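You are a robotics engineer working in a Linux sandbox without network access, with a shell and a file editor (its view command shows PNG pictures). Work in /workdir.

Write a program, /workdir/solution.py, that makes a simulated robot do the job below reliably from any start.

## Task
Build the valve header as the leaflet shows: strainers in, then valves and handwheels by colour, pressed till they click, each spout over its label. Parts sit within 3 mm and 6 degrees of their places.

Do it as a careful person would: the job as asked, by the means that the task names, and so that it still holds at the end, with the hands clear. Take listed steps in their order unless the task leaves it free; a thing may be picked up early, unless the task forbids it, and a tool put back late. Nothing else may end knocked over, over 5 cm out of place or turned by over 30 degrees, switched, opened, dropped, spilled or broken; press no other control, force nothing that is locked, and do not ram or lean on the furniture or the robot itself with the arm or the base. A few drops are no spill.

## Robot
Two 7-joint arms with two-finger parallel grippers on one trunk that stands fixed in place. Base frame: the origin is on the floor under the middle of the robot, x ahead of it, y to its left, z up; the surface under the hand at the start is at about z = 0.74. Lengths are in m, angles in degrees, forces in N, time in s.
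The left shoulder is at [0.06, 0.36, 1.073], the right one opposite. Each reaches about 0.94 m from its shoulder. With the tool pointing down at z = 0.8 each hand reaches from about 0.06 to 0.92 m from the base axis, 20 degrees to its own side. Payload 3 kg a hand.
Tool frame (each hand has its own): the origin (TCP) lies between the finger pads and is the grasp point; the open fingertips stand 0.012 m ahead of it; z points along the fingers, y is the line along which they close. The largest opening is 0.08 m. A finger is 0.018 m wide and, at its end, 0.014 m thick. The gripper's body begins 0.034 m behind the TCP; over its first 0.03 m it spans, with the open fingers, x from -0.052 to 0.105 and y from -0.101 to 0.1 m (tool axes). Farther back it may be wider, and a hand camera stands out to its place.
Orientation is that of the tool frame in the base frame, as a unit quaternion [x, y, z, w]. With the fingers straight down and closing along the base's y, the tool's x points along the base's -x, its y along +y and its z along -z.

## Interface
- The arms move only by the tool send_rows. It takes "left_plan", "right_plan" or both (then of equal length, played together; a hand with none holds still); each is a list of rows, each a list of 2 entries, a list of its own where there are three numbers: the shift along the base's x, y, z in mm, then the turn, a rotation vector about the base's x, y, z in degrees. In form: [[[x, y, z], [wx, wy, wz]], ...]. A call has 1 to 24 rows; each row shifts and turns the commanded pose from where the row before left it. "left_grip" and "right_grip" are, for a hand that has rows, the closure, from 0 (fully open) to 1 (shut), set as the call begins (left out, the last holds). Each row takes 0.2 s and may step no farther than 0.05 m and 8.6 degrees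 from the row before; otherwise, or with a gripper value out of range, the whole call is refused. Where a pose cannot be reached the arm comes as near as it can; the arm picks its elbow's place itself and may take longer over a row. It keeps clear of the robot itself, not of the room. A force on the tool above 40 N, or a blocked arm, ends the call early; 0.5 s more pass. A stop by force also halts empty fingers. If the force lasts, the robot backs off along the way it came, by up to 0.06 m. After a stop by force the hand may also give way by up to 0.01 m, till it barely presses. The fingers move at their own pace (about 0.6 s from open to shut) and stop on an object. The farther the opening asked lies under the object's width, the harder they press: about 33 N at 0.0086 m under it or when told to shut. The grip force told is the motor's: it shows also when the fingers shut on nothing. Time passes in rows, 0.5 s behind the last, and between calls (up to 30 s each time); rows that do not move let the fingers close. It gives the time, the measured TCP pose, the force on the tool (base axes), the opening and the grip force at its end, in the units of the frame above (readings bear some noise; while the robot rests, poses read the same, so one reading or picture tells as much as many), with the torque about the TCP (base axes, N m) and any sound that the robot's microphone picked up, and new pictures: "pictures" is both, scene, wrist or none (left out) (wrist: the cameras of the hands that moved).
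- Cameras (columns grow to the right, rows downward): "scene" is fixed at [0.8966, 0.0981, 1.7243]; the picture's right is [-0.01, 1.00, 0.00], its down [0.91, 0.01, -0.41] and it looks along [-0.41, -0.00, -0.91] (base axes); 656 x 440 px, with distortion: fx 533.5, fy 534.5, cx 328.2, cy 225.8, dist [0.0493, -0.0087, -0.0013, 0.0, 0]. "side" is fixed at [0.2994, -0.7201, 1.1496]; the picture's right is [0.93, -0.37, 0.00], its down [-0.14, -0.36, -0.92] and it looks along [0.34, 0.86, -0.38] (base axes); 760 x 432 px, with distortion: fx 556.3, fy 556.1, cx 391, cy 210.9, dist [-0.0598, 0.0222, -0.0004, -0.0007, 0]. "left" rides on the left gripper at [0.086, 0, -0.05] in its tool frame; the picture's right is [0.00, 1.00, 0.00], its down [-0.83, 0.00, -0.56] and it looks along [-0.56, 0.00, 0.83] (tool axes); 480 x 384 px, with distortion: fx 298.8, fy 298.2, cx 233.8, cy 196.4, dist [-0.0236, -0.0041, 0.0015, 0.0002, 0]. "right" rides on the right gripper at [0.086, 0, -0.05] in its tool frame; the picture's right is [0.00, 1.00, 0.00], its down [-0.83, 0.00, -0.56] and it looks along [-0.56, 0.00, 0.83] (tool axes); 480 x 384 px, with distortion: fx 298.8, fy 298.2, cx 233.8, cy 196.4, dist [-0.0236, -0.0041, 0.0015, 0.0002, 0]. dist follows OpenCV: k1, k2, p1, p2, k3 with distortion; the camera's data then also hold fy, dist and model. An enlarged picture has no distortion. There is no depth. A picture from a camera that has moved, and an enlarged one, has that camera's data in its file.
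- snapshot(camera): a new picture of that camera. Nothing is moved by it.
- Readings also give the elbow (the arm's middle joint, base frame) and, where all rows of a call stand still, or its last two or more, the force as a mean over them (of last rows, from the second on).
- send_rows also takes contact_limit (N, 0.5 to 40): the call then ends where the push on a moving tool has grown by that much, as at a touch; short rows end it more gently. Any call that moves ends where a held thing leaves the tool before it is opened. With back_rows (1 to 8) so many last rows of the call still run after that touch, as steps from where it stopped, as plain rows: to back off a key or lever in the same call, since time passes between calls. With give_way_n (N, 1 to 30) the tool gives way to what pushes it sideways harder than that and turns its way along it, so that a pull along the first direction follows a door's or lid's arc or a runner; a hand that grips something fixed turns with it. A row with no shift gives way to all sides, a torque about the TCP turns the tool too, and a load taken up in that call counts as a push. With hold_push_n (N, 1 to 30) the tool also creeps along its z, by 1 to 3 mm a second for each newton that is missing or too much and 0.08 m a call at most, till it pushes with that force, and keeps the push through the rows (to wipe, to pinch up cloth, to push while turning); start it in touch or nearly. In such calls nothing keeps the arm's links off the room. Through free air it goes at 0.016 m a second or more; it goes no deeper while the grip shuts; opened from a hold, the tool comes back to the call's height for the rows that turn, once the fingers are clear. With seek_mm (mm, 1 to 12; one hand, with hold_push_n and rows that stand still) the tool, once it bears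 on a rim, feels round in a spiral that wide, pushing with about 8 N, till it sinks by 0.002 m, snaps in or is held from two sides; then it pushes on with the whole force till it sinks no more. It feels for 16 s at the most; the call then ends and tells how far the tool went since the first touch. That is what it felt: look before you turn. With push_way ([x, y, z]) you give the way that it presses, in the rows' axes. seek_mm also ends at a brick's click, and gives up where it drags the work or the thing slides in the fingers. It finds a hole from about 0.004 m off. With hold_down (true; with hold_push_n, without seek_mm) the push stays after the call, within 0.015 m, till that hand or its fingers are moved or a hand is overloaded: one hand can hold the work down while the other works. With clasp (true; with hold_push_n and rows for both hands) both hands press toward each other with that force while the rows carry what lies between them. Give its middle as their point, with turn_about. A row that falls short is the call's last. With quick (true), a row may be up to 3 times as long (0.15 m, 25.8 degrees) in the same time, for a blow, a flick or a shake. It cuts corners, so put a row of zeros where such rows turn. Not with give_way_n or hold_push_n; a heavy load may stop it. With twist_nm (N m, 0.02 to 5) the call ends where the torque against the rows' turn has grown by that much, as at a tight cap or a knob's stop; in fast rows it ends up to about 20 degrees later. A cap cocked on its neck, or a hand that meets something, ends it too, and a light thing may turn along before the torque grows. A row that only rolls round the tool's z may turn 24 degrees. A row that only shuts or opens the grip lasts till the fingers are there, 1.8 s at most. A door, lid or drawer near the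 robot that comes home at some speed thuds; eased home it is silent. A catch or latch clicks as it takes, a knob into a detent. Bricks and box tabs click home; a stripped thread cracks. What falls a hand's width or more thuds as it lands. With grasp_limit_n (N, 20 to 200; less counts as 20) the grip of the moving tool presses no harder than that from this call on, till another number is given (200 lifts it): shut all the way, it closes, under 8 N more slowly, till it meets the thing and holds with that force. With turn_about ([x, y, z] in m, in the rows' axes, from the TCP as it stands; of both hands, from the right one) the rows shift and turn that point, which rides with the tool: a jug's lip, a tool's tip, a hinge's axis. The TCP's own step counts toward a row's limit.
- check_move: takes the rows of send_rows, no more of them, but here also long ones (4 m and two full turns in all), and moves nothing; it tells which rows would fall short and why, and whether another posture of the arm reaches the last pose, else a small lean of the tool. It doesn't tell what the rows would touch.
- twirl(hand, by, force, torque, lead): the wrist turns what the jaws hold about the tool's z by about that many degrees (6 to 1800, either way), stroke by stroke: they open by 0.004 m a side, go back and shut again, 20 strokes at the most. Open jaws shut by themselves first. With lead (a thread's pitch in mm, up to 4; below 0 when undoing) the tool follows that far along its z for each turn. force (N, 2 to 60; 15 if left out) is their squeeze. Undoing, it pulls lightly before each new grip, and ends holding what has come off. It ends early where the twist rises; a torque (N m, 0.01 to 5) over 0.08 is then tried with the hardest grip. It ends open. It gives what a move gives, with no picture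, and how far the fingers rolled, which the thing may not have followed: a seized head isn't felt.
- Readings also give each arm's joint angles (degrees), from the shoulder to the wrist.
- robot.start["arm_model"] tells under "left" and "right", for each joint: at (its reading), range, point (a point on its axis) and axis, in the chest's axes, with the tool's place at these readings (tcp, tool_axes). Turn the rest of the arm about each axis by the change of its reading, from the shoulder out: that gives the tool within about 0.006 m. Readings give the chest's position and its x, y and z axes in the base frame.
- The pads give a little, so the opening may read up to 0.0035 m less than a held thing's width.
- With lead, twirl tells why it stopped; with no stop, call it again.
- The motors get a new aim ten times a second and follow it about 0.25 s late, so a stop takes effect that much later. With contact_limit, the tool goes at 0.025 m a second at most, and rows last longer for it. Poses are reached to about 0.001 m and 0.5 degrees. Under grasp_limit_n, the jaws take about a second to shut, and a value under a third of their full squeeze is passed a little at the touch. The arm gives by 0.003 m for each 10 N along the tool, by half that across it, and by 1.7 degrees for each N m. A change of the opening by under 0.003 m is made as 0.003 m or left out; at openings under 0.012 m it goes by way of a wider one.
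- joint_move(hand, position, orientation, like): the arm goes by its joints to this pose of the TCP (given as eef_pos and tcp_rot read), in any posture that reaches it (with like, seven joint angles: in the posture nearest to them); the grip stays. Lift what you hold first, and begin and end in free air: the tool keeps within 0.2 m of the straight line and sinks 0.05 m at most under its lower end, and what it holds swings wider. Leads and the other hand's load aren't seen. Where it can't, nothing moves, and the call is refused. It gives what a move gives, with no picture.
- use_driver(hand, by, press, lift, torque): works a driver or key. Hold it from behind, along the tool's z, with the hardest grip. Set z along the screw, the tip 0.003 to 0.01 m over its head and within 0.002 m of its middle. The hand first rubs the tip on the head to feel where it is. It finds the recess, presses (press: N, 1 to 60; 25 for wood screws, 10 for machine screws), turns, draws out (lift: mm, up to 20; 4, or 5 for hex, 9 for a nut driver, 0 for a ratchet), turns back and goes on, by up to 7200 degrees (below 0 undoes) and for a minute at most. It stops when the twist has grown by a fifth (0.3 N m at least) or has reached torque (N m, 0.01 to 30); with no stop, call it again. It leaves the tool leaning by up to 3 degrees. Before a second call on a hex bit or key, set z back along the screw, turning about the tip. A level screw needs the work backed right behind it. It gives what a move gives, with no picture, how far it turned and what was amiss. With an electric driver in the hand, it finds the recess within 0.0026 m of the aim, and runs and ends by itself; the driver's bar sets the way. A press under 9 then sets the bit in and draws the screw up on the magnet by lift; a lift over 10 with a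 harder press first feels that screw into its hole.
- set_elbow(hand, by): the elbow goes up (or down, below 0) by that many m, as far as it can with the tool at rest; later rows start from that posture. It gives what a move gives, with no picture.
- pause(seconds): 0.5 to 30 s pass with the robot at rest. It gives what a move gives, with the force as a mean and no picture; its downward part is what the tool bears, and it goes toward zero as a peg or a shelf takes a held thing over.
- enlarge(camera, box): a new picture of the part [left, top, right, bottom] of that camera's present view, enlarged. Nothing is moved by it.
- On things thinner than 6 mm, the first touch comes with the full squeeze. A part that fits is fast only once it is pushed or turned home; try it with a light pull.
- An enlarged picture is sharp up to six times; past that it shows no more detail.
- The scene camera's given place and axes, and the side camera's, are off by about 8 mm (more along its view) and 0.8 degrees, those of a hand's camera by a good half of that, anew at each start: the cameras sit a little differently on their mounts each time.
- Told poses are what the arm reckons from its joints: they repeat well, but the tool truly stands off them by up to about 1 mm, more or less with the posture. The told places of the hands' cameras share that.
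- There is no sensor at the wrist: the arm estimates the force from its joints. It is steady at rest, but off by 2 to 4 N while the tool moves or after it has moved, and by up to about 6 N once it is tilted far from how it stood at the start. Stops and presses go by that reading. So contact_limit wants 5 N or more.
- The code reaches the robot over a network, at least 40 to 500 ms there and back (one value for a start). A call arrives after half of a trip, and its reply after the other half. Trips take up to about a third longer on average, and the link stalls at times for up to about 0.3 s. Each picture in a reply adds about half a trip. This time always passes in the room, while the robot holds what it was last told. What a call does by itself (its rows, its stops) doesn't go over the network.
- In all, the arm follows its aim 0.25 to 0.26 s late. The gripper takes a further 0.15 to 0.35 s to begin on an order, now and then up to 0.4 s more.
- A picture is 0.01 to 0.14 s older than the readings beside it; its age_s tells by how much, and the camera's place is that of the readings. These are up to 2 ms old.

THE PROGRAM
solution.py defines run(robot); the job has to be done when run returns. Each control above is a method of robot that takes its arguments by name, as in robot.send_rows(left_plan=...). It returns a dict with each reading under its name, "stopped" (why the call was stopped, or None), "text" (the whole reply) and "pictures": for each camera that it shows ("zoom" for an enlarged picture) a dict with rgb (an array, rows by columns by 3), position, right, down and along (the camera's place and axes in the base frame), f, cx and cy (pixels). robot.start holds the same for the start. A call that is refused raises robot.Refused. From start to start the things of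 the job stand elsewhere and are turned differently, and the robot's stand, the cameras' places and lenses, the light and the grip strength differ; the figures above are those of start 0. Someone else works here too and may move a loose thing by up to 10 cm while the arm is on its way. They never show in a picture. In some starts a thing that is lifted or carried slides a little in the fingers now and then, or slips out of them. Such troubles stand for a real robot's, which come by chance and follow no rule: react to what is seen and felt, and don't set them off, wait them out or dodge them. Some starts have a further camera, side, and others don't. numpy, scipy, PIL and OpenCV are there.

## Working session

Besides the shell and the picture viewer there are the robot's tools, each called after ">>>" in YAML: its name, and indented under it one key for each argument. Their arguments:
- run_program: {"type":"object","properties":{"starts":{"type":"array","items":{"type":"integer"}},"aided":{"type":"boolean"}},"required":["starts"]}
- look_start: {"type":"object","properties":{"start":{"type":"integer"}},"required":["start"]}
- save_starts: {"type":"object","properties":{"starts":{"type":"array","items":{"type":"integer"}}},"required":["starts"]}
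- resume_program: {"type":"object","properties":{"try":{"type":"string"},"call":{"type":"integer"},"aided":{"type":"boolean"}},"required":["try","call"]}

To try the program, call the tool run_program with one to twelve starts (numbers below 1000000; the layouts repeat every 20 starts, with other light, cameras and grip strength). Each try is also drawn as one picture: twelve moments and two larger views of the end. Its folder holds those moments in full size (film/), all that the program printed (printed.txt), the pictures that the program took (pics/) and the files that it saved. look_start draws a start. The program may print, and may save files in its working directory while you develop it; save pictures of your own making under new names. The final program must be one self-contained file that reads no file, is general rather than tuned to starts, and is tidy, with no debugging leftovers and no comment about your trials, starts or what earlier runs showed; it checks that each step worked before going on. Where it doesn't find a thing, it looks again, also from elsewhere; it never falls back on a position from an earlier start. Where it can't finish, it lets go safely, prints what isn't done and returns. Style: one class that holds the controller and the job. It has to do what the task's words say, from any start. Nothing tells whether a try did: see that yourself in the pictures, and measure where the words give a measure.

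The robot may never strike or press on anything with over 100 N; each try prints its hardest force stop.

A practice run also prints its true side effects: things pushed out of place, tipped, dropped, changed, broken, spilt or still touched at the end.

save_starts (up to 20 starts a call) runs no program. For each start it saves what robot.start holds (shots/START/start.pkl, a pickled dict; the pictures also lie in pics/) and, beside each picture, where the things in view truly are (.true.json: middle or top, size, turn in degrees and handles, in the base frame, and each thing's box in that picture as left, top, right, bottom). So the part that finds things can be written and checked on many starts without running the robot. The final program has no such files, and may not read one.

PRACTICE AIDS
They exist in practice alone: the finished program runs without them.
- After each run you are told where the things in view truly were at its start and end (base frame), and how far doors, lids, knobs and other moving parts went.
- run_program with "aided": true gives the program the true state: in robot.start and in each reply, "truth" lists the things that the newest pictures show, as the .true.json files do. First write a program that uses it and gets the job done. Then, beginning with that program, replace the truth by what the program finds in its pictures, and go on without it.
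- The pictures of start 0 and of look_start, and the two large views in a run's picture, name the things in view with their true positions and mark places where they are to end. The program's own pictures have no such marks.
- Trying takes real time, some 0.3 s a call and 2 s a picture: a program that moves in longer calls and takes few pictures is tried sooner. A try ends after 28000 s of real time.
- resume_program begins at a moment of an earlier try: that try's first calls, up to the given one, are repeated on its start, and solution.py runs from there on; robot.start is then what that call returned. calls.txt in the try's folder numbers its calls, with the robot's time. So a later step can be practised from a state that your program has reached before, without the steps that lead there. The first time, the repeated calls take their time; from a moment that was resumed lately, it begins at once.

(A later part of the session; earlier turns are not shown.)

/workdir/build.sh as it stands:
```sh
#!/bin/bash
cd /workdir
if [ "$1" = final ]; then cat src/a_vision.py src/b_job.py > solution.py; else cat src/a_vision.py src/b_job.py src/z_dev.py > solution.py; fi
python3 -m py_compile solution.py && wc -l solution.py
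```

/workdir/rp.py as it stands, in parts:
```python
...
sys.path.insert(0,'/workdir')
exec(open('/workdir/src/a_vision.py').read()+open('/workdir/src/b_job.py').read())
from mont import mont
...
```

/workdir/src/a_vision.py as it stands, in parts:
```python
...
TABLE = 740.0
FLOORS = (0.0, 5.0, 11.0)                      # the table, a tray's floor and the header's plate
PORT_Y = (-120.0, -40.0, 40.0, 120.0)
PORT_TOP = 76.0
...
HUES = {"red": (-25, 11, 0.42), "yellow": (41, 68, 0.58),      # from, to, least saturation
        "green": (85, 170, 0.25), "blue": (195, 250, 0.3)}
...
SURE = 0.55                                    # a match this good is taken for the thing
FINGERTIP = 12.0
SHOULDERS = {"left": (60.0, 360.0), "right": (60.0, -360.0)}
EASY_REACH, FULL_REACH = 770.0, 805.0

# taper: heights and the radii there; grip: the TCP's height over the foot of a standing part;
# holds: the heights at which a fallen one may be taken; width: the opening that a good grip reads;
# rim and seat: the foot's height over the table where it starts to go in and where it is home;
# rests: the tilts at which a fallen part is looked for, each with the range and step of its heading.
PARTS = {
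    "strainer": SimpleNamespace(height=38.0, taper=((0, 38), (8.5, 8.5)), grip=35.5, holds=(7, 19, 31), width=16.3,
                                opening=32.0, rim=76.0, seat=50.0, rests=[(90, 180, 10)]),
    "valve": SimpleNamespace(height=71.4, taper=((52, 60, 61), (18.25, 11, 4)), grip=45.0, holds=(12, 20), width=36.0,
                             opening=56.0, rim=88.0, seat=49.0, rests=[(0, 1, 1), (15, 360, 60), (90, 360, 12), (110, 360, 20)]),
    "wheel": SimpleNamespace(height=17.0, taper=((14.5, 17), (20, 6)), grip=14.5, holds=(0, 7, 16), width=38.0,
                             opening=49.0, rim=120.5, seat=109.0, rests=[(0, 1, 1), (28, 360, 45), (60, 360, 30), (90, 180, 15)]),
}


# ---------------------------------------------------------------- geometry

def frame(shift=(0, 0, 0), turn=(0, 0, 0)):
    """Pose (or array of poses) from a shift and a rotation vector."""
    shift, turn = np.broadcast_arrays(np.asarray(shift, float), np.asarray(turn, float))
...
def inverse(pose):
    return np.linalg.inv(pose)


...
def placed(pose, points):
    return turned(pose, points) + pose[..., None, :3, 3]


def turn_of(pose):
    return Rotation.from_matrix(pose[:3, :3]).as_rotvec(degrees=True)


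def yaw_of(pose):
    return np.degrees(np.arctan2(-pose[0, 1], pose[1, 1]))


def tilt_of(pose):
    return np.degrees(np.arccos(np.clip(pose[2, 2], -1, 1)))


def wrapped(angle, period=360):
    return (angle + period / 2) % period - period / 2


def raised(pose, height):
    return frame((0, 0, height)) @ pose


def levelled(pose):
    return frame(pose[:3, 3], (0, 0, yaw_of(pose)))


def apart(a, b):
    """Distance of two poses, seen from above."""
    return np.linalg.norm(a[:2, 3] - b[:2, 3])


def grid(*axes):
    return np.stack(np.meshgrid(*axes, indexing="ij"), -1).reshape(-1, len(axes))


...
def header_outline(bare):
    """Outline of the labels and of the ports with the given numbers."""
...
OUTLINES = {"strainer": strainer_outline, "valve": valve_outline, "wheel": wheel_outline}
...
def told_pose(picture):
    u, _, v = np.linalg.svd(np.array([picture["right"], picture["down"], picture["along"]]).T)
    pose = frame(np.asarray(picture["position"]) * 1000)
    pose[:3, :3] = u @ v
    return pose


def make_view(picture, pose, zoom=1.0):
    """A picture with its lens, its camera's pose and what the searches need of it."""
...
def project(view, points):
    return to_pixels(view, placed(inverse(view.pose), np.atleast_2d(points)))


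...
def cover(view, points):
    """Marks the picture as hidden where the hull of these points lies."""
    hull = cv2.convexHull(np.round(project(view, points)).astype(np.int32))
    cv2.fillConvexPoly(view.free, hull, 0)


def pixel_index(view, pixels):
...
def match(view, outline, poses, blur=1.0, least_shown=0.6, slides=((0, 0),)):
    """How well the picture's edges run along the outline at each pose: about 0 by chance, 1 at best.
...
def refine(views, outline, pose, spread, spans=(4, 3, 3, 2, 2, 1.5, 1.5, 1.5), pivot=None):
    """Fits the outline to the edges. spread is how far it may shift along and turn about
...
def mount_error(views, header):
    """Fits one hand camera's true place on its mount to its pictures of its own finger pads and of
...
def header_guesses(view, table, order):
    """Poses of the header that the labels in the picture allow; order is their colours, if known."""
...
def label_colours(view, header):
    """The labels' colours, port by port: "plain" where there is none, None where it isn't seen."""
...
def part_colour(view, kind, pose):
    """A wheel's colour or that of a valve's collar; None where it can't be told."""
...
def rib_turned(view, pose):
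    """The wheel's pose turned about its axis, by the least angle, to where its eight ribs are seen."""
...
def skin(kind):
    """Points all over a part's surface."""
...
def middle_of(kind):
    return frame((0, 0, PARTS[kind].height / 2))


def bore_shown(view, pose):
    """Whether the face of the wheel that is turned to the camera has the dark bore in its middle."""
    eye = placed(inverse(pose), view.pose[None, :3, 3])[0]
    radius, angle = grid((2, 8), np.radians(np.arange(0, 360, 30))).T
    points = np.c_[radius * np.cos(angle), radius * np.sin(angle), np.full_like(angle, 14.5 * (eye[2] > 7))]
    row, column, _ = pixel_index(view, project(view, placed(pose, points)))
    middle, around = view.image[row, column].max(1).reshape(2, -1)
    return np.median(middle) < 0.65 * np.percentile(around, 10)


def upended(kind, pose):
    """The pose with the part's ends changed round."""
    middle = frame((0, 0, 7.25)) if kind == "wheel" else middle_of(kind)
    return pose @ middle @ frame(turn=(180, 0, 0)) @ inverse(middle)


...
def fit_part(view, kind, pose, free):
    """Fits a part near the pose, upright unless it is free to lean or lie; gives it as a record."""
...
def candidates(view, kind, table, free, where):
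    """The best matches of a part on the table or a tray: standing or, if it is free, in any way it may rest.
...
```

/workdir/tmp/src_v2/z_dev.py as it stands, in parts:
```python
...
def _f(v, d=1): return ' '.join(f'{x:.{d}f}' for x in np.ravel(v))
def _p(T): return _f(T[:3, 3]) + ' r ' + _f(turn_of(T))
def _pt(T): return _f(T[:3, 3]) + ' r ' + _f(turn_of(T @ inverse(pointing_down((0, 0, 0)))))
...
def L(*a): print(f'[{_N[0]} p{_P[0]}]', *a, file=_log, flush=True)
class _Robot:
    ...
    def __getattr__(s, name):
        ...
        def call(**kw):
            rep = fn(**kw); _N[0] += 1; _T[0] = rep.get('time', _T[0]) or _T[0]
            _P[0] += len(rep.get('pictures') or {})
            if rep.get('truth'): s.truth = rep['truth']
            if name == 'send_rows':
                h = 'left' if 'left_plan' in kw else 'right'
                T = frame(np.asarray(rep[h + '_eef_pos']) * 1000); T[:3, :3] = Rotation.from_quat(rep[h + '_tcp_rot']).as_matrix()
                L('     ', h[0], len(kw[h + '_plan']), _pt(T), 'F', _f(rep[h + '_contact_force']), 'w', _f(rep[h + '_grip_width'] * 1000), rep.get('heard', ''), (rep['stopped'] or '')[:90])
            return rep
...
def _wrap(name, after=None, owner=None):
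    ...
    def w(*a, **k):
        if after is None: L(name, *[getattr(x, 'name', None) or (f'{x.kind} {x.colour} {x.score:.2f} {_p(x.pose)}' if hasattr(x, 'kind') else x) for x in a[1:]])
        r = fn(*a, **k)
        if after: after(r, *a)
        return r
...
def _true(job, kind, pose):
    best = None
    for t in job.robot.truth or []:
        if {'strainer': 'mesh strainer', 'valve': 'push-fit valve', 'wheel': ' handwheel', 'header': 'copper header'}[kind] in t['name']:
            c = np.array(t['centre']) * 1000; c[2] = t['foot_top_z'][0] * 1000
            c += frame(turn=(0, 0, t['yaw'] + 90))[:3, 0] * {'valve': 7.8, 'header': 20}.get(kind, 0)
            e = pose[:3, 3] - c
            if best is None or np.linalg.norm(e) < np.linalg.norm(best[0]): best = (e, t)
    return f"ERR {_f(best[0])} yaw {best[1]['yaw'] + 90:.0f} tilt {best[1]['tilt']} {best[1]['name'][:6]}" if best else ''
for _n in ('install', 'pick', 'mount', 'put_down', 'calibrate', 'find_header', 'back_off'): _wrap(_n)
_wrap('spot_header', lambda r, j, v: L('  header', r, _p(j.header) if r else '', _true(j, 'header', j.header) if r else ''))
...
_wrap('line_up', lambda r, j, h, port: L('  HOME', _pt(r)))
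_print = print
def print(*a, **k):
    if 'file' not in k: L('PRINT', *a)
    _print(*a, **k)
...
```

```bash
cd /workdir && cp src/b_job.py tmp/b_job_old.py && python3 - <<'E'
s=open('src/a_vision.py').read()
s=s.replace('''    cv2.fillConvexPoly(view.free, hull, 0)
''','''    cv2.fillConvexPoly(view.free, hull, 0)
    cv2.polylines(view.free, [hull], True, 0, 6)
''')
s=s.replace('''    return np.median(middle) < 0.65 * np.percentile(around, 10)
''','''    return np.median(middle) < 0.65 * np.percentile(around, 10)
''')
s=s.replace("EASY_REACH, FULL_REACH = 770.0, 805.0\n",'''LEAST_REACH, EASY_REACH, FULL_REACH = 380.0, 770.0, 805.0
SWIVELS = (-105.0, 190.0)                      # how far a hand turns its camera outward from facing its shoulder
TIPPING = 95.0                                 # the swivel at which it can pitch farthest
''')
s=s.replace("holds=(12, 20)","holds=(12, 19, 45)")
open('src/a_vision.py','w').write(s)
E
cat > src/b_job.py <<'E'


def fit_header(view, pose, bare):
    """Fits the header near the pose; gives the fit and its score."""
    outline = header_outline(bare)
    pose = refine([view], outline, levelled(pose), (8, 8, 3, 0.15, 0.15, 3), (6, 5, 4, 3, 2, 2, 1.5, 1.5))
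    return pose, match(view, outline, pose[None], 0.6, 0.25)[0]


def fit_held(view, close, kind, pose):
    """Fits a part between the fingers, which may have slid or swung there; gives the fit and its score."""
    tool, outline = view.tool, OUTLINES[kind]
    x, z, swing = grid(np.arange(-9, 9.1, 1.5), np.arange(-9, 19, 1.5), np.arange(-28, 29, 4)).T
    poses = tool @ frame(np.c_[x, 0 * x, z], np.outer(swing, (0, 1, 0))) @ inverse(tool) @ pose
    scores = match(view, outline, poses, 1.5)
    axis = (inverse(tool) @ pose)[:3, 2]
    pivot = tool @ frame(turn=(0, np.degrees(np.arctan2(axis[0], axis[2])), 0))
    spread = (4, 0.7, 4, 0.7, 5, 5 if kind == "valve" else 0.01)
    fits = [refine([view], outline, start, spread, pivot=pivot) for start in [pose, *poses[np.argsort(-scores)[:3]]]]
    fits = [refine([close], outline, fit, spread, (3, 2, 2, 1.5, 1.5, 1.5), pivot) for fit in fits]
    scores = match(close, outline, np.array(fits), 0.6)
    best = (scores + (0.04, 0, 0, 0)).argmax()     # it has most likely stayed as it was
    return fits[best], scores[best]


def is_standing(part):
    return tilt_of(part.pose) < 6


def centre(part):
    return part.pose @ middle_of(part.kind)


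def surface(part):
    return placed(part.pose, skin(part.kind))


def alike(a, b, within):
    """Whether two records of a part agree in place and attitude."""
    agree = a.pose[:3, 2] @ b.pose[:3, 2]
    return apart(centre(a), centre(b)) < within and (abs(agree) if a.kind == "strainer" else agree) > 0.96


def overlap(a, b):
    return apart(centre(a), centre(b)) < 0.4 * (PARTS[a.kind].width + PARTS[b.kind].width)


# ---------------------------------------------------------------- the hand among the things

def pointing_down(position, yaw=0.0, pitch=0.0):
    """The tool with its fingers down and, at yaw 0, its camera on the robot's side; pitch lifts the camera."""
    return frame(position, (0, 0, yaw)) @ frame(turn=(0, 180 + pitch, 0))


def path(start, end, step):
    """Poses from one to the other that begin and end gently, no farther apart than step."""
    shift, turn = end[:3, 3] - start[:3, 3], turn_of(end @ inverse(start))
    count = int(np.ceil(1.5 * max(np.linalg.norm(shift) / step, np.linalg.norm(turn) / 8))) + 1
    share = np.linspace(0, 1, count + 1)[1:, None]
    share = share * share * (3 - 2 * share)
    poses = frame(turn=share * turn) @ start
    poses[:, :3, 3] = start[:3, 3] + share * shift
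    return list(poses)


def finger_corners(opening, side):
    pad = grid((-10, 10), (opening / 2, opening / 2 + 12), (-8, FINGERTIP))
    root = grid((-12, 12), (opening / 2 + 2, opening / 2 + 25), (-30,))
    return np.vstack([pad, root]) * (1, side, 1)


def lowest_finger(tool):
    return placed(tool, finger_corners(0, 1))[:, 2].min()


def clearance(tool, opening, points):
    """Least gap between the points and a hand that comes to this pose fingers first; below 0 if they meet."""
    half = opening / 2
    x0, x1, y0, y1, front = np.array([
        (-10, 10, half, half + 14, FINGERTIP), (-12, 12, half, half + 24, -10),    # the fingers and their roots
        (-26, 26, -104, 104, -34), (-54, 0, -22, 22, -44),                         # the gripper's body
        (0, 112, -22, 22, -50), (-60, 60, -104, 104, -80)]).T[..., None]           # the camera and the wrist
    x, y, z = placed(inverse(tool), points).T
    beyond = np.array([np.maximum(x0 - x, x - x1), np.maximum(y0 - np.abs(y), np.abs(y) - y1), z - front])
    return (np.linalg.norm(np.maximum(beyond, 0), axis=0) + np.minimum(beyond.max(0), 0)).min(initial=np.inf)


def header_points():
    """Points on top of the header's plate, pipe, clamps and ports."""
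    angle, y = grid(np.radians(np.arange(0, 181, 30)), np.arange(-156, 157, 8)).T
    pipe = np.c_[16 * np.cos(angle), y, 29 + 16 * np.sin(angle)]
    angle, y, z = grid(np.radians(np.arange(0, 360, 30)), PORT_Y, (55, PORT_TOP)).T
    ports = np.c_[13 * np.cos(angle), y + 13 * np.sin(angle), z]
    plate = grid(np.arange(-77, 38, 9.5), np.arange(-170, 171, 10), (FLOORS[2] - 2,))
    return np.vstack([plate, pipe, ports, grid(np.arange(-22, 23, 11), (-86, -74, 74, 86), (45, 60))])


def facing(part, yaw):
    """The part's pose; a fallen strainer, whose ends are alike, has its top toward the camera of a hand at that yaw."""
    axis, camera = part.pose[:3, 2], pointing_down((0, 0, 0), yaw)[:3, 0]
    return upended(part.kind, part.pose) if part.kind == "strainer" and axis @ camera + axis[2] < 0 else part.pose


def grasp_pose(part, way):
    """The tool's pose for that way of taking the part, the fingertips no lower than what the part lies on."""
    point = (facing(part, way.yaw) @ frame((0, 0, way.hold)))[:3, 3]
    tool = pointing_down(point, way.yaw, way.pitch)
    return tool if is_standing(part) else raised(tool, max(3, surface(part)[:, 2].min() - 1 - lowest_finger(tool)))


def pinched(part, way, tool):
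    """How the part lies in the tool's frame once the fingers have centred and squared it."""
    grasp = inverse(tool) @ facing(part, way.yaw)
    point, axis = (grasp @ frame((0, 0, way.hold)))[:3, 3], grasp[:3, 2]
    square = axis * ((0, 1, 0) if way.endwise else (1, 0, 1))
    return frame(point * (1, 0, 1), np.degrees(np.cross(axis, square / np.linalg.norm(square)))) @ frame(-point) @ grasp


# ---------------------------------------------------------------- the job

class HeaderJob:
    """Drives the two hands and keeps what is known of the things on the table.

    A step that goes wrong raises RuntimeError, and the part is tried again from where it then is.
    A part that can't be found or got at raises LookupError, and waits till the others of its kind are done.
    """

    def __init__(self, robot):
        self.robot = robot
        self.hands = [SimpleNamespace(name=name, correction=np.eye(4), held=None, parked=False) for name in SHOULDERS]
        self.read(robot.start)
        for hand in self.hands:
            hand.aim = hand.tool
            hand.mount = inverse(hand.tool) @ told_pose(robot.start["pictures"][hand.name])
        self.table = TABLE
        self.header = None
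        self.middle = None                         # where the header stood at first, amid the trays and the leaflet
        self.colours = None
        self.loose = []
        self.mounted = {}
        self.blocked = []                          # grasps that came to nothing
        self.trail = None                          # where a part was last known to be before it went missing

    # ------------------------------------------------------------ moving

    def read(self, reply):
        for hand in self.hands:
            if f"{hand.name}_eef_pos" in reply:
                hand.tool = frame(np.asarray(reply[f"{hand.name}_eef_pos"]) * 1000)
                hand.tool[:3, :3] = Rotation.from_quat(reply[f"{hand.name}_tcp_rot"]).as_matrix()
                hand.force = np.asarray(reply[f"{hand.name}_contact_force"], float)
                hand.width = reply[f"{hand.name}_grip_width"] * 1000
        return reply

    def send(self, hand, poses, opening=None, **options):
        """Plays rows through the poses; gives the last reply. Rows count from the commanded pose, hand.aim."""
        if opening is not None:
            options[f"{hand.name}_grip"] = float(np.clip(1 - opening / 80, 0, 1))
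        hand.parked = False
        for first in range(0, len(poses), 24):
            batch = poses[first:first + 24]
            rows = [[(b[:3, 3] - a[:3, 3]).tolist(), turn_of(b @ inverse(a)).tolist()]
                    for a, b in zip([hand.aim] + batch, batch)]
            reply = self.read(self.robot.send_rows(**{f"{hand.name}_plan": rows}, **options))
            hand.aim = hand.tool if reply["stopped"] else batch[-1]
            if hand.held and hand.width < hand.held.width - 6:
                self.trail = hand.tool
                raise RuntimeError(f"the {self.let_go(hand).kind} slipped out of the {hand.name} hand")
            if reply["stopped"]:
                break
        return reply

    def glide(self, hand, *poses, step=30.0, **options):
        """Moves through free air by way of the poses."""
        rows = [row for a, b in zip((hand.aim,) + poses, poses) for row in path(a, b, step)]
        stopped = self.send(hand, rows + [poses[-1]], **options)["stopped"]
        if stopped or np.linalg.norm(hand.tool[:3, 3] - poses[-1][:3, 3]) > 6:
            hand.aim = hand.tool
            raise RuntimeError(f"the {hand.name} hand did not get where it was sent: {stopped or 'out of reach'}")

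    def feel(self, hand, pose, short=2.5, step=12.0):
        """Moves slowly to the pose, and may meet something within short mm of it. The force reading
        wanders, so a stop counts as a touch only if it comes twice at the same place."""
        for _ in range(5):
            before = hand.tool
            stopped = self.send(hand, path(hand.aim, pose, step) + [pose], contact_limit=6)["stopped"]
            if not stopped or np.linalg.norm(hand.tool[:3, 3] - before[:3, 3]) < 1.5:
                break
        if np.linalg.norm(hand.tool[:3, 3] - pose[:3, 3]) > max(short, 0 if stopped else 6):
            raise RuntimeError(f"something is in the {hand.name} hand's way")

    def grip(self, hand, opening):
        self.send(hand, [hand.aim], opening=opening)

    def let_go(self, hand):
        part, hand.held = hand.held, None
        self.grip(hand, part.opening)
        return part

    def draw_back(self, hand, distance):
        self.glide(hand, hand.aim @ frame((0, 0, -distance)), step=15)

    def overhead(self, hand, pose):
        """The pose, raised where need be till the hand and its load pass over everything."""
        load = placed(hand.held.grasp, skin(hand.held.kind)) if hand.held else np.zeros((1, 3))
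        hang = max(np.linalg.norm(load, axis=1).max(), FINGERTIP + 5)
        top = self.table + 200 if self.header is None else self.obstacles()[:, 2].max()
        return raised(pose, max(top + hang + 18 - pose[2, 3], 0))

    def travel(self, hand, pose, **options):
        """Goes to the pose over the things, the other hand having made room."""
        for other in self.hands:
            if other is not hand:
                self.park(other)
        self.cross(hand, pose, **options)

    def cross(self, hand, pose, **options):
        if apart(hand.aim, pose) < 15 and np.linalg.norm(turn_of(pose @ inverse(hand.aim))) < 10:
            self.glide(hand, pose, **options)
            return
        start, end = self.overhead(hand, hand.aim), self.overhead(hand, pose)
        first, last = self.swivel(hand, start), self.swivel(hand, end)
        ways = [start] + [self.swivelled(hand, start + share * (end - start), first + share * (last - first))
                          for share in np.linspace(0, 1, 2 + int(abs(last - first) // 100))[1:-1]] + [end]
        rows = [row for a, b in zip(ways, ways[1:]) for row in path(a, b, 45)]
        if self.middle is not None and min(clearance(row, 80, self.leaflet()) for row in rows) < 15:
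            ways = [start] + [frame((min(self.middle[0] - 50 - way[0, 3], 0), 0, 0)) @ way for way in ways] + [end]
        ways = [hand.aim] + ways + [pose]
        self.glide(hand, *[b for a, b in zip(ways, ways[1:]) if not np.allclose(a, b)], **options)

    def park(self, hand):
        if not hand.parked:
            self.cross(hand, pointing_down((450, 1.2 * SHOULDERS[hand.name][1], self.table + 280)), step=45)
            hand.parked = True

    def reach(self, hand, pose):
        return np.linalg.norm(pose[:2, 3] - SHOULDERS[hand.name])

    def within_reach(self, hand, pose, most, least=1.0):
        """The pose, drawn in toward the shoulder where it lies too far off and pushed out where too near."""
        reach = self.reach(hand, pose)
        return frame((*(pose[:2, 3] - SHOULDERS[hand.name]) * (np.clip(reach, least, most) / reach - 1), 0)) @ pose

    def bearing(self, hand, pose):
        """The way from the shoulder to the pose, and the sign of the turn that is outward for this arm."""
        x, y = pose[:2, 3] - SHOULDERS[hand.name]
        return np.degrees(np.arctan2(y, x)), -np.sign(SHOULDERS[hand.name][1])

    def swivel(self, hand, pose):
        bearing, outward = self.bearing(hand, pose)
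        return wrapped(outward * (yaw_of(pose) - bearing) - np.mean(SWIVELS)) + np.mean(SWIVELS)

    def swivelled(self, hand, place, swivel, pitch=0.0):
        bearing, outward = self.bearing(hand, place)
        return pointing_down(place[:3, 3], bearing + outward * swivel, pitch)

    # ------------------------------------------------------------ looking

    def view_of(self, hand, picture, zoom=1.0):
        told = told_pose(picture)
        view = make_view(picture, told @ hand.correction, zoom)
        view.tool, view.opening = told @ inverse(hand.mount), hand.width
        return view

    def look(self, hand):
        return self.view_of(hand, self.robot.snapshot(camera=hand.name)["pictures"][hand.name])

    def look_closer(self, hand, view, points):
        """An enlarged picture of the part of the view that shows the points."""
        pixels = np.clip(project(view, points), 0, view.size)
        low, high = pixels.min(0) - 12, pixels.max(0) + 12
        zoom = float(np.clip((view.size / (high - low)).min(), 1.5, 4))
        half = view.size / zoom / 2
        middle = np.clip((low + high) / 2, half, view.size - half)
        box = [int(value) for value in (*(middle - half), *(middle + half))]
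        return self.view_of(hand, self.robot.enlarge(camera=hand.name, box=box)["pictures"]["zoom"], zoom)

    def past_hand(self, hand, view):
        """The view with the fingers and what they hold marked as hiding it."""
        view = SimpleNamespace(**{**vars(view), "free": view.free.copy()})
        for side in (-1, 1):
            cover(view, placed(view.tool, finger_corners(view.opening, side)))
        if hand.held:
            cover(view, placed(view.tool @ hand.held.grasp, skin(hand.held.kind)))
        return view

    def port(self, number, height=0.0):
        """Upright pose over a port, turned as the header is."""
        return frame((self.header @ frame((0, PORT_Y[number], height)))[:3, 3], (0, 0, yaw_of(self.header)))

    def spot_header(self, view):
        """Brings the header's pose up to date, if the view shows it."""
        bare = [port for port in range(4) if ("valve", port) not in self.mounted]
        guesses = [] if self.header is None else [self.header]
        for guess in header_guesses(view, self.table, self.colours):
            if all(apart(guess, other) > 2 for other in guesses):
                guesses.append(guess)
        fits = [fit_header(view, guess, bare) for guess in guesses]
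        poses = [pose for pose, score in fits if score > 0.5 and self.labels_agree(view, pose)]
        if poses:
            self.header = poses[match(view, header_outline(bare), np.array(poses), 0.6, 1.0).argmax()]
            self.table = self.header[2, 3]
        return bool(poses)

    def labels_agree(self, view, header):
        seen = label_colours(view, header)
        if self.colours is None:
            return "plain" not in seen and len(set(seen) - {None}) >= 2
        return sum((colour == known) - (colour not in (None, known)) for colour, known in zip(seen, self.colours)) > 0

    def find_header(self):
        """Looks for the header from high over the table."""
        for x, y in grid((500, 600, 400), (0, 200, -200)):
            hand = self.hands[int(y <= 0)]
            self.travel(hand, pointing_down((x, y, self.table + 310)))
            if self.spot_header(self.past_hand(hand, self.look(hand))):
                return
        raise RuntimeError("the header is not to be seen")

    def calibrate(self, hand):
        """Finds how the hand's camera sits on its mount, from three pictures of the header,
        and reads the labels."""
        for attempt in range(4):
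            middle = self.within_reach(hand, self.header @ frame((-40, 0, 175 + 10 * attempt)), 735)
            views, seen = [], []
            for x, y, z, yaw in ((-30, -60, 15, 20), (-30, 60, 15, -20), (25, 0, -15, 0)):
                self.travel(hand, pointing_down(middle[:3, 3] + (x, y, z), yaw_of(self.header) + yaw), opening=80)
                views.append(self.look(hand))
                seen.append(self.spot_header(self.past_hand(hand, views[-1])))
            if not all(seen):
                self.find_header()
                continue
            change, header = mount_error(views, self.header)
            views = [self.past_hand(hand, view) for view in views]
            if min(match(view, header_outline(range(4)), header[None], 0.6, 0.25)[0] for view in views) > 0.6:
                hand.correction, self.header = hand.correction @ change, header
                readings = zip(*(label_colours(view, header) for view in views))
                colours = [max(HUES, key=reading.count) if set(reading) & set(HUES) else None for reading in readings]
                if set(colours) == set(HUES):
                    self.colours = colours
                if self.colours:
                    return
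        raise RuntimeError("the header and its labels could not be measured")

    # ------------------------------------------------------------ the loose parts

    def fitted(self):
        """The surfaces of the parts that are on the header."""
        return [placed(self.header @ pose, skin(kind)) for (kind, _), pose in self.mounted.items()]

    def obstacles(self):
        return np.vstack([placed(self.header, header_points()), *self.fitted(), *map(surface, self.loose)])

    def leaflet(self):
        """Points on the front of the room kept for the leaflet, which leans back behind the header."""
        y, z = grid(np.arange(-252, 253, 12), np.arange(0, 270, 12)).T
        return self.middle + np.c_[90 + 0.45 * z, y, z]

    def open_table(self, places):
        """Which of the places are neither on the header's pipe nor in the leaflet's room."""
        x, y, _ = np.abs(placed(inverse(self.header), places)).T
        ahead, aside, _ = (places - self.middle).T
        return ~((x < 18) & (y < 155) | (ahead > 125) & (np.abs(aside) < 200))

    def confirmed(self, hand, view, part, free):
        """The part, fitted anew in an enlarged picture unless it is plain to see; None if it isn't there."""
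        if free or part.score < SURE + 0.1:
            close = self.past_hand(hand, self.look_closer(hand, view, surface(part)))
            part = fit_part(close, part.kind, part.pose, free)
            if free and is_standing(part):
                part = fit_part(close, part.kind, levelled(part.pose), False)
        rests = -10 < surface(part)[:, 2].min() - self.table < 18 and self.open_table(centre(part)[None, :3, 3])[0]
        return part if rests and part.score > SURE - 0.05 * free and (part.colour or part.kind != "wheel") else None

    def note(self, part):
        self.loose = [old for old in self.loose if not overlap(old, part)] + [part]

    def forget(self, part):
        self.loose = [other for other in self.loose if other is not part]

    def note_parts(self, hand, view, kind, free, doubt=0.3, near=None):
        """Looks for parts of one kind, all over the view or near a place, and notes those that are confirmed."""
        def where(places):
            return self.open_table(places) & (near is None or np.linalg.norm(places[:, :2] - near[:2, 3], axis=1) < 130)

        for points in self.fitted():
            cover(view, points)
        tried, found = [], []
        for part in candidates(view, kind, self.table, free, where):
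            known = any(alike(part, other, 8) for other in tried) or any(overlap(part, other) for other in found)
            if part.score > doubt and not known and len(tried) - len(found) < 5:
                tried.append(part)
                part = self.confirmed(hand, view, part, free)
                if part:
                    found.append(part)
                    self.note(part)
        return found

    def lookouts(self, kind):
        """Places to search from: where the part went missing or else beside the header, then all around that."""
        first = np.array({"strainer": (20, -305, 165), "valve": (-20, 305, 185), "wheel": (-20, -305, 185)}[kind])
        if self.trail is not None:
            x, y, _ = self.trail[:3, 3] - self.middle
            first = np.array([min(x - 40, 20), y, 185])
        rest = [*grid((0, -130, -260), range(-540, 541, 120), (175,)), *grid((110,), (-400, 400), (175,))]
        for place in [first] + sorted(rest, key=lambda place: np.linalg.norm(place - first)):
            pose = pointing_down(self.middle + place)
            hand = min(self.hands, key=lambda hand: self.reach(hand, pose))
            yield hand, self.within_reach(hand, pose, EASY_REACH, LEAST_REACH)

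    def known(self, kind, colour):
        return [part for part in self.loose if part.kind == kind and part.colour in (colour, None)]

    def find(self, kind, colour, port):
        """A loose part of that kind and colour, searched for if none is known."""
        for hand, pose in self.lookouts(kind):
            if self.known(kind, colour):
                break
            self.travel(hand, pose)
            view = self.past_hand(hand, self.look(hand))
            for each in PARTS:
                if any((each, number) not in self.mounted for number in range(4)):
                    self.note_parts(hand, view, each, False, 0.35 if each == kind else SURE)
            if not self.known(kind, colour):
                self.note_parts(hand, view, kind, True)
        if not self.known(kind, colour):
            raise LookupError(f"no {colour or 'further'} {kind} is to be seen")
        return min(self.known(kind, colour),
                   key=lambda part: (part.colour != colour, not is_standing(part), apart(part.pose, self.port(port))))

    def look_again(self, hand, part):
        """The part as it is now, which may not be where it was; None if it is nowhere near."""
        view, free = self.past_hand(hand, self.look(hand)), not is_standing(part)
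        self.forget(part)
        seen = self.confirmed(hand, view, fit_part(view, part.kind, part.pose, free), free)
        if seen and alike(seen, part, 10):
            seen.colour = seen.colour or part.colour
            self.note(seen)
            return seen
        for free in (False, True):
            found = [other for other in self.note_parts(hand, view, part.kind, free, near=part.pose)
                     if None in (other.colour, part.colour) or other.colour == part.colour]
            if found:
                return min(found, key=lambda other: (other.colour != part.colour, apart(other.pose, part.pose)))
        self.trail = part.pose
        return None

    # ------------------------------------------------------------ taking up and putting down

    def ways_to_take(self, hand, part):
        """Grasps of the part, each with a cost for all that speaks against it but lack of room.
        A standing part is taken so that it can be mounted, a fallen one so that it is soonest stood up."""
        shape, standing = PARTS[part.kind], is_standing(part)
        for yaw in np.arange(-180, 180, 2.0):
            level = pointing_down(part.pose[:3, 3], yaw)
            swivel, askew = self.swivel(hand, level), wrapped(yaw - yaw_of(part.pose))
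            ahead, aside, down = facing(part, yaw)[:3, 2] @ level[:3, :3]
            slant, swing = np.degrees(np.arcsin(min(abs(aside), 1))), np.degrees(np.arctan2(ahead, -down))
            endwise = slant > 78
            if not SWIVELS[0] < swivel < SWIVELS[1] or slant > 20 and not endwise:
                continue
            holds = [shape.grip] if standing else [shape.height / 2] if endwise else shape.holds
            for pitch, hold in grid((0, -14, 14, -28), holds):
                wrist = self.reach(hand, level @ frame((-200 * np.sin(np.radians(pitch)), 0, 0)))
                if pitch < -14 and abs(swivel - TIPPING) > 25 and wrist < 650:
                    continue
                cost = 0.01 * abs(yaw) + 0.02 * abs(pitch) + 0.002 * wrist + 0.3 * max(wrist - FULL_REACH, 0)
                if standing:
                    cost += 5 * (pitch != 0) + (part.kind == "valve") * (0.1 * abs(wrapped(askew, 180)) + 3 * (abs(askew) > 90))
                elif endwise:
                    cost += 9 + 0.2 * (90 - slant)
                else:
                    tumbles = np.ceil(max(abs(swing + pitch - 9) - 57, 0) / 90)
                    cost += 5 * tumbles + 0.15 * slant + 3 * (hold < 15)
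                width = shape.height if endwise else shape.width
                yield SimpleNamespace(cost=cost, yaw=yaw, pitch=pitch, hold=hold, endwise=endwise, width=width,
                                      opening=min(width + 14, 80) if endwise else shape.opening)

    def best_way(self, hand, part):
        """The grasp that costs least, with the room that it leaves the hand."""
        points = np.vstack([self.obstacles(), self.leaflet()])
        points = points[np.linalg.norm(points[:, :2] - part.pose[:2, 3], axis=1) < 260]
        best = SimpleNamespace(cost=np.inf)
        for way in sorted(self.ways_to_take(hand, part), key=lambda way: way.cost):
            if way.cost >= best.cost:
                break
            tool = grasp_pose(part, way)
            way.room = clearance(tool, way.opening, points)
            way.cost += np.interp(way.room, (-30, -4, 1, 6), (120, 25, 1.5, 0))
            way.cost += 6 * sum(apart(tool, tried) < 6 and np.linalg.norm(turn_of(inverse(tried) @ tool)) < 12
                                for tried in self.blocked)
            best = min(best, way, key=lambda way: way.cost)
        return best

    def approach(self, hand, part, colour, room):
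        """Comes down over a part in two stages, looking again at each. Gives the part as it then is
        and the way to take it, or None if it has gone or isn't the one wanted."""
        low = False
        for _ in range(8):
            way = self.best_way(hand, part)
            if way.room < room:
                raise LookupError(f"there is no room to take the {part.kind}")
            over = surface(part)[:, 2].max() + FINGERTIP + 7
            level = self.within_reach(hand, pointing_down((*grasp_pose(part, way)[:2, 3], 0), way.yaw), FULL_REACH)
            self.travel(hand, raised(level, max(self.table + 115, over + 12)), opening=way.opening)
            if low:
                self.feel(hand, raised(level, over), short=30)
            before, part = part, self.look_again(hand, part)
            if part is None or part.colour not in (colour, None):
                return None
            if low and alike(part, before, 4):
                return part, way
            low = alike(part, before, 12)
        raise RuntimeError(f"the {part.kind} could not be pinned down")

    def pick(self, hand, part, colour, room):
        """Takes the part up, unless it turns out not to be there."""
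        found = self.approach(hand, part, colour, room)
        if found is None:
            return
        part, way = found
        tool = grasp_pose(part, way)
        self.blocked.append(tool)
        self.feel(hand, raised(tool, hand.aim[2, 3] - tool[2, 3] + 0.2 * abs(way.pitch)))
        self.feel(hand, tool, short=2.5 if is_standing(part) else 5)
        self.grip(hand, 0)
        if abs(hand.width - way.width) > 3:
            self.grip(hand, way.opening)
            raise RuntimeError(f"the fingers did not close on the {part.kind}")
        self.blocked.pop()
        self.forget(part)
        part.grasp, part.width, part.opening, part.failures = pinched(part, way, hand.tool), hand.width, way.opening, 0
        hand.held, self.trail = part, None
        self.glide(hand, self.overhead(hand, hand.aim), step=12)

    def check_hold(self, hand):
        """Measures how the part lies in the fingers. Gives whether that worked, and the view past it."""
        part, view = hand.held, self.look(hand)
        close = self.look_closer(hand, view, placed(view.tool @ part.grasp, skin(part.kind)))
        pose, score = fit_held(view, close, part.kind, view.tool @ part.grasp)
        if score > 0.4:
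            if part.kind == "wheel" and tilt_of(pose) < 20:
                pose = rib_turned(close, pose)
            if part.kind == "valve":
                part.colour = part_colour(close, part.kind, pose) or part.colour
            part.grasp = inverse(view.tool) @ pose
        return score > 0.4, self.past_hand(hand, view)

    def free_spot(self):
        """A place on the table before the header, which both hands reach, away from all that is known."""
        points = np.vstack([self.obstacles()] + [tried[:3, 3] for tried in self.blocked])
        spots = [frame((self.middle[0] - back, self.middle[1] / 2 + y, self.table))
                 for back, y in grid((215, 260), (0, 60, -60, 120, -120, 180, -180))]
        return max(spots, key=lambda spot: min(np.linalg.norm(points[:, :2] - spot[:2, 3], axis=1).min(), 125))

    def way_down(self, hand, spot):
        """The tool's pose that sets the held part down at the spot: on its foot if the hand can pitch that far,
        else in the way of resting nearest to that, with its top where the next grasp wants it."""
        part = hand.held
        points, wanted = placed(part.grasp, skin(part.kind)), self.swivelled(hand, spot, TIPPING)[:3, 0]

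        def cost(attitude):
            tool = self.swivelled(hand, spot, *attitude)
            pose = tool @ part.grasp
            rest, toward = 90 * round(tilt_of(pose) / 90), pose[:3, 2] @ wanted
            lean = abs(tilt_of(pose) - rest + 3 * (rest == 90))
            toward = abs(toward) if part.kind == "strainer" else toward
            astray = np.degrees(np.arccos(np.clip(toward, -1, 1))) if rest == 90 else abs(yaw_of(pose))
            drop = placed(tool, points)[:, 2].min() - lowest_finger(tool)
            return rest / 9 + 0.3 * lean + 50 * (lean > 13) + 0.03 * astray + 0.02 * abs(attitude[1]) + max(drop - 2, 0)

        attitudes = [*grid(range(-85, 180, 6), range(-8, 15, 2)), *grid((TIPPING,), range(-36, 55, 2))]
        tool = self.swivelled(hand, spot, *min(attitudes, key=cost))
        return raised(tool, self.table - min(placed(tool, points)[:, 2].min(), lowest_finger(tool)))

    def put_down(self, hand):
        """Sets the held part down on the free table, to be taken again another way or by the other hand."""
        spot = self.free_spot()
        self.travel(hand, self.overhead(hand, self.way_down(hand, spot)))
        self.check_hold(hand)
        tool = self.way_down(hand, spot)
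        self.travel(hand, raised(tool, 80))
        self.blocked.append(tool)
        self.feel(hand, raised(tool, 6))
        self.blocked.pop()
        self.send(hand, path(hand.aim, raised(tool, -8), 2), contact_limit=5)
        pose = hand.tool @ hand.held.grasp
        part = self.let_go(hand)
        part.pose = frame((*pose[:2, 3], self.table), (0, 0, yaw_of(pose))) if tilt_of(pose) < 20 else pose
        self.note(part)
        self.draw_back(hand, 60)

    # ------------------------------------------------------------ mounting

    def tool_for(self, hand, place):
        """The tool's pose that brings the held part upright to the place, turned with it where that counts."""
        part = hand.held
        yaw = yaw_of(pointing_down((0, 0, 0)) @ part.grasp)
        turn = {"strainer": 0, "valve": yaw, "wheel": wrapped(yaw, 45)}[part.kind]
        return place @ frame(turn=(0, 0, yaw - turn)) @ inverse(part.grasp)

    def well_held(self, hand):
        """Whether the part can be mounted as it lies in the fingers."""
        tool = self.tool_for(hand, frame())
        return tilt_of(tool) > 165 and abs(yaw_of(tool)) < 30 and tool[2, 3] > PARTS[hand.held.kind].grip - 6

    def fit_mounted(self, views, kind, port):
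        pose = self.header @ self.mounted[kind, port]
        pose = refine(views, OUTLINES[kind], pose, (1, 1, 2, 2, 2, 4 if kind == "valve" else 0.01))
        return pose, match(views[-1], OUTLINES[kind], pose[None], 0.6)[0]

    def seat_pose(self, view, kind, port):
        """Where the part is to end; a wheel follows its valve's stem."""
        if kind != "wheel":
            return self.port(port, PARTS[kind].seat)
        return self.fit_mounted([view], "valve", port)[0] @ frame((0, 0, PARTS[kind].seat - PARTS["valve"].seat))

    def line_up(self, hand, port):
        """Brings the held part just over its place; gives the tool's pose with the part home."""
        kind, colour = hand.held.kind, self.colours[port]
        over = PARTS[kind].rim - PARTS[kind].seat + 5
        self.travel(hand, raised(self.tool_for(hand, self.port(port, PARTS[kind].seat)), over + 30))
        for _ in range(6):
            seen, view = self.check_hold(hand)
            if not seen or not self.well_held(hand):
                raise RuntimeError(f"the {kind} has shifted too far in the fingers")
            if kind != "strainer" and hand.held.colour != colour:
                raise RuntimeError(f"the {kind} in the hand is not {colour}")
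            if not self.spot_header(view):
                self.find_header()
                raise RuntimeError("the header was not where it had been")
            home = self.tool_for(hand, self.seat_pose(view, kind, port))
            error = inverse(view.tool) @ raised(home, over)
            if np.linalg.norm(error[:3, 3]) < 2.5 and np.linalg.norm(turn_of(error)) < 3:
                return home
            if apart(view.tool, home) > 8:
                self.travel(hand, raised(home, over + 30))
            else:
                self.feel(hand, raised(home, over))
        raise RuntimeError(f"the {kind} could not be lined up")

    def feed(self, hand, home, stop, most):
        """Pushes the part down its line in short steps, till it stands stop mm over home or takes
        the force most. Each step makes good what the arm yields sideways under load; where the
        part is held up, the line gives way to the sideways force. Gives whether it clicked."""
        rest, line = hand.force, home[:2, 3].copy()
        inward = (SHOULDERS[hand.name] - line) / self.reach(hand, home)
        offset, turn, clicked, stalls = np.zeros(2), np.zeros(3), False, 0
        for _ in range(80):
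            force, height = hand.force - rest, hand.tool[2, 3] - home[2, 3]
            stalls += force[2] > most
            if height < stop + 0.5 or stalls > 5 or clicked and force[2] > 24:
                break
            step = 0 if force[2] > most else min(3.0 if force[2] < min(12, most - 3) else 1.5, height - stop)
            aim = frame(turn=turn) @ home
            aim[:3, 3] = (*(line + offset + inward * 0.08 * max(force[2] - 2, 0)), hand.aim[2, 3] - step)
            reply = self.send(hand, path(hand.aim, aim, 4.5))
            clicked = clicked or any(sound in str(reply.get("heard")) for sound in ("snap", "click"))
            if reply["stopped"]:
                break
            force, sunk = hand.force - rest, height - (hand.tool[2, 3] - home[2, 3])
            sideways = np.linalg.norm(force[:2])
            if sunk < 1 and force[2] > 3 and sideways > max(2.5, 0.2 * force[2]):
                line += force[:2] / sideways * min(0.1 * sideways, 0.5)
            offset = np.clip(offset + 0.4 * (line - hand.tool[:2, 3]), -4, 4)
            turn = np.clip(turn + 0.3 * turn_of(home @ inverse(hand.tool)), -1.5, 1.5)
        self.send(hand, path(hand.aim, hand.tool, 2.5))
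        return clicked

    def mount(self, hand, port):
        """A strainer is lowered till the fingers nearly meet the port; the others are pressed till they click."""
        kind, shape = hand.held.kind, PARTS[hand.held.kind]
        home = self.line_up(hand, port)
        stop = max(self.port(port, PORT_TOP)[2, 3] + 1.5 - lowest_finger(home), 0.5) if kind == "strainer" else -6
        clicked = self.feed(hand, home, stop, shape.push)
        if not clicked and hand.tool[2, 3] - home[2, 3] > max(stop, 1) + 2.5:
            self.glide(hand, raised(hand.aim, home[2, 3] + shape.rim - shape.seat + 8 - hand.aim[2, 3]), step=5)
            raise RuntimeError(f"the {kind} did not go home")
        self.mounted[kind, port] = frame((0, PORT_Y[port], shape.seat))
        self.let_go(hand)
        self.draw_back(hand, 45)
        self.check_seat(hand, kind, port, clicked)

    def check_seat(self, hand, kind, port, clicked):
        """Sees that the part is home, and presses it with the shut fingers while that is in doubt."""
        shape = PARTS[kind]
        for pressed in range(3):
            view = self.past_hand(hand, self.look(hand))
            self.spot_header(view)
            close = self.look_closer(hand, view, placed(self.port(port, shape.seat), skin(kind)))
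            pose, score = self.fit_mounted([view, close], kind, port)
            home = score > 0.3 and np.linalg.norm((inverse(self.port(port, shape.seat)) @ pose)[:3, 3]) < 2.5
            if home and (clicked or pressed or kind == "strainer"):
                self.mounted[kind, port] = inverse(self.header) @ pose
                return
            top = self.port(port, shape.seat + shape.height + FINGERTIP) @ pointing_down((0, 0, 0))
            self.glide(hand, raised(top, 10), opening=0)
            clicked = self.feed(hand, top, -3, shape.push) or clicked
            self.glide(hand, raised(top, 12 + 8 * pressed), opening=shape.opening)
        if not clicked:
            del self.mounted[kind, port]
            self.trail = self.port(port)
            raise RuntimeError(f"the {kind} is not on its seat")

    def serves(self, hand, port):
        nearest = min(self.reach(each, self.port(port)) for each in self.hands)
        return self.reach(hand, self.port(port)) <= max(EASY_REACH, nearest)

    def carrier(self, part, port):
        """The hand that is to take the part: for a standing one, a hand that also reaches its port, if there is one."""
        def cost(hand):
            to_part, to_port = self.reach(hand, part.pose), self.reach(hand, self.port(port))
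            return max(to_part, FULL_REACH), not self.serves(hand, port), max(to_part, to_port)
        return min(self.hands, key=cost if is_standing(part) else lambda hand: self.best_way(hand, part).cost)

    def install(self, kind, port, room):
        """Fetches one part and mounts it; room is the least gap to other things with which it may be taken."""
        colour = None if kind == "strainer" else self.colours[port]
        for _ in range(24):
            hand = next((hand for hand in self.hands if hand.held), None)
            try:
                if hand is None:
                    part = self.find(kind, colour, port)
                    self.pick(self.carrier(part, port), part, colour, room)
                elif (hand.held.colour in (colour, None) and hand.held.failures < 2
                      and self.well_held(hand) and self.serves(hand, port)):
                    self.mount(hand, port)
                else:
                    self.put_down(hand)
            except RuntimeError as trouble:
                print(f"{kind} {port + 1}: {trouble}")
                if hand and hand.held:
                    hand.held.failures += 1
            if (kind, port) in self.mounted:
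                return
        raise LookupError(f"the {kind} could not be fitted")

    def build(self):
        if not any(self.spot_header(self.past_hand(hand, self.view_of(hand, self.robot.start["pictures"][hand.name])))
                   for hand in self.hands):
            self.find_header()
        for hand in self.hands:
            self.calibrate(hand)
        self.middle = self.header[:3, 3].copy()
        for kind in PARTS:
            for room, port in [(room, port) for room in (0, -10) for port in range(4)]:
                try:
                    if (kind, port) not in self.mounted:
                        self.install(kind, port, room)
                except LookupError as trouble:
                    print(f"{kind} {port + 1}: {trouble}")
                self.trail = None
            if any((kind, port) not in self.mounted for port in range(4)):
                return

    def finish(self, hand):
        """Sets down what the hand may still hold, and takes it clear of the work."""
        for _ in range(3):
            try:
                if hand.held:
                    self.put_down(hand)
                self.park(hand)
                return
            except (RuntimeError, self.robot.Refused) as trouble:
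                print(f"While leaving: {trouble}")

    def run(self):
        try:
            self.build()
        except (RuntimeError, self.robot.Refused) as trouble:
            print(f"Stopped: {trouble}")
        for hand in self.hands:
            self.finish(hand)
        missing = [f"{kind} {port + 1}" for kind in PARTS for port in range(4) if (kind, port) not in self.mounted]
        print("Not done: " + ", ".join(missing) if missing else "The header is built.")


def run(robot):
    HeaderJob(robot).run()
E
python3 - <<'E'
s=open('/workdir/src/a_vision.py').read()
a=s.index('# taper: heights'); b=s.index('# ---------------------------------------------------------------- geometry')
s=s[:a]+'''# taper: heights and the radii there; grip: the TCP's height over the foot of a standing part;
# holds: the heights at which a fallen one may be taken; width: the opening that a good grip reads;
# rim and seat: the foot's height over the table where it starts to go in and where it is home;
# push: the most force (N) used to get it there;
# rests: the tilts at which a fallen part is looked for, each with the range and step of its heading.
PARTS = {
    "strainer": SimpleNamespace(height=38.0, taper=((0, 38), (8.5, 8.5)), grip=35.5, holds=(7, 19, 28),
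                                width=16.3, opening=32.0, rim=76.0, seat=50.0, push=7.0, rests=[(90, 180, 10)]),
    "valve": SimpleNamespace(height=71.4, taper=((52, 60, 61), (18.25, 11, 4)), grip=45.0, holds=(12, 19, 45),
                             width=36.0, opening=56.0, rim=88.0, seat=49.0, push=33.0,
                             rests=[(0, 1, 1), (15, 360, 60), (90, 360, 12), (110, 360, 20)]),
    "wheel": SimpleNamespace(height=17.0, taper=((14.5, 17), (20, 6)), grip=14.5, holds=(7, 16),
                             width=38.0, opening=49.0, rim=120.5, seat=109.0, push=33.0,
                             rests=[(0, 1, 1), (28, 360, 45), (60, 360, 30), (90, 180, 15)]),
}


'''+s[b:]
open('/workdir/src/a_vision.py','w').write(s)
d=open('/workdir/src/z_dev.py').read()
a=d.index("for _n in ('install'"); b=d.index("_print = print")
d=d[:a]+'''def _r(p): return f'{p.kind} {p.colour} {p.score:.2f} {_f(centre(p)[:3, 3])} tilt {tilt_of(p.pose):.0f} head {np.degrees(np.arctan2(p.pose[1, 2], p.pose[0, 2])) if tilt_of(p.pose) > 6 else yaw_of(p.pose):.0f}' if p else 'None'
for _n in ('install', 'pick', 'mount', 'put_down', 'calibrate', 'find_header'): _wrap(_n)
_wrap('spot_header', lambda r, j, v: L('  header', r, _p(j.header) if r else '', _true(j, 'header', j.header) if r else ''))
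_wrap('mount_error', lambda r, *a: L('  MOUNT', _f(r[0][:3, 3], 2), _f(turn_of(r[0]), 2), 'header', _p(r[1])), 'g')
_wrap('confirmed', lambda r, j, h, v, p, free: L('  confirm', int(free), _r(p), '->', _r(r) if r is not p else 'same', _true(j, r.kind, r.pose) if r else ''))
_wrap('fit_part', lambda p, v, *a: v.zoom > 1 and p.score < 0.6 and L('    zoomfit', _r(p)), 'g')
_wrap('look_again', lambda p, j, *a: L('  AGAIN', _r(p)))
_wrap('best_way', lambda w, j, h, p: L('  WAY', h.name, f'cost {w.cost:.1f} room {w.room:.1f} yaw {w.yaw} pitch {w.pitch} hold {w.hold} end {w.endwise}'))
_wrap('way_down', lambda t, j, h, s: L('  DOWN', _f(t[:3, 3]), f'yaw {yaw_of(t):.0f} pitch {np.degrees(np.arcsin(t[2, 0])):.0f} part tilt {tilt_of(t @ h.held.grasp):.0f}'))
_wrap('fit_held', lambda r, v, c, kind, pose: L('  HELD', kind, f'{r[1]:.2f}', 'was', _p(pointing_down((0, 0, 0)) @ inverse(v.tool) @ pose), 'now', _p(pointing_down((0, 0, 0)) @ inverse(v.tool) @ r[0])), 'g')
_wrap('fit_mounted', lambda r, j, views, kind, port: L('  MOUNTED' if len(views) > 1 else '  stem', kind, port, f'{r[1]:.2f}', _p(inverse(j.port(port)) @ r[0]), _true(j, kind, r[0])))
_wrap('line_up', lambda r, j, h, port: L('  HOME', _pt(r)))
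'''+d[b:]
d=d.replace("_pt(T), 'F'","_f(T[:3, 3]), f'yaw {yaw_of(T):.1f} pitch {np.degrees(np.arcsin(T[2, 0])):.1f}', 'F'").replace("[:90]","[:60]")
d=d.replace("tilt {best[1]['tilt']} {best[1]['name'][:6]}\" if best else ''","tilt {best[1]['tilt']} {best[1]['name'][:6]}\" if best else ''")
d=d.replace("""            e = pose[:3, 3] - c
""","""            e = pose[:3, 3] - c
            if t['tilt'] > 3: e = placed(pose, np.array([[-7.8 * (kind == 'valve'), 0, PARTS[kind].height / 2]]))[0] - np.array(t['centre']) * 1000
""")
open('/workdir/src/z_dev.py','w').write(d)
E
cd /workdir && ./build.sh && grep -n "FLOORS\|TRAY_FLOOR" src/*.py | head
```

```text
1456 solution.py
src/a_vision.py:17:FLOORS = (0.0, 5.0, 11.0)                      # the table, a tray's floor and the header's plate
src/a_vision.py:572:        shifts = grid(steps, steps, table + np.array(FLOORS) - placed(pose, skin(kind))[:, 2].min())
src/a_vision.py:587:    levels = table + FLOORS[1] - placed(attitudes, skin(kind))[..., 2].min(1)
src/b_job.py:94:    plate = grid(np.arange(-77, 38, 9.5), np.arange(-170, 171, 10), (FLOORS[2] - 2,))
```

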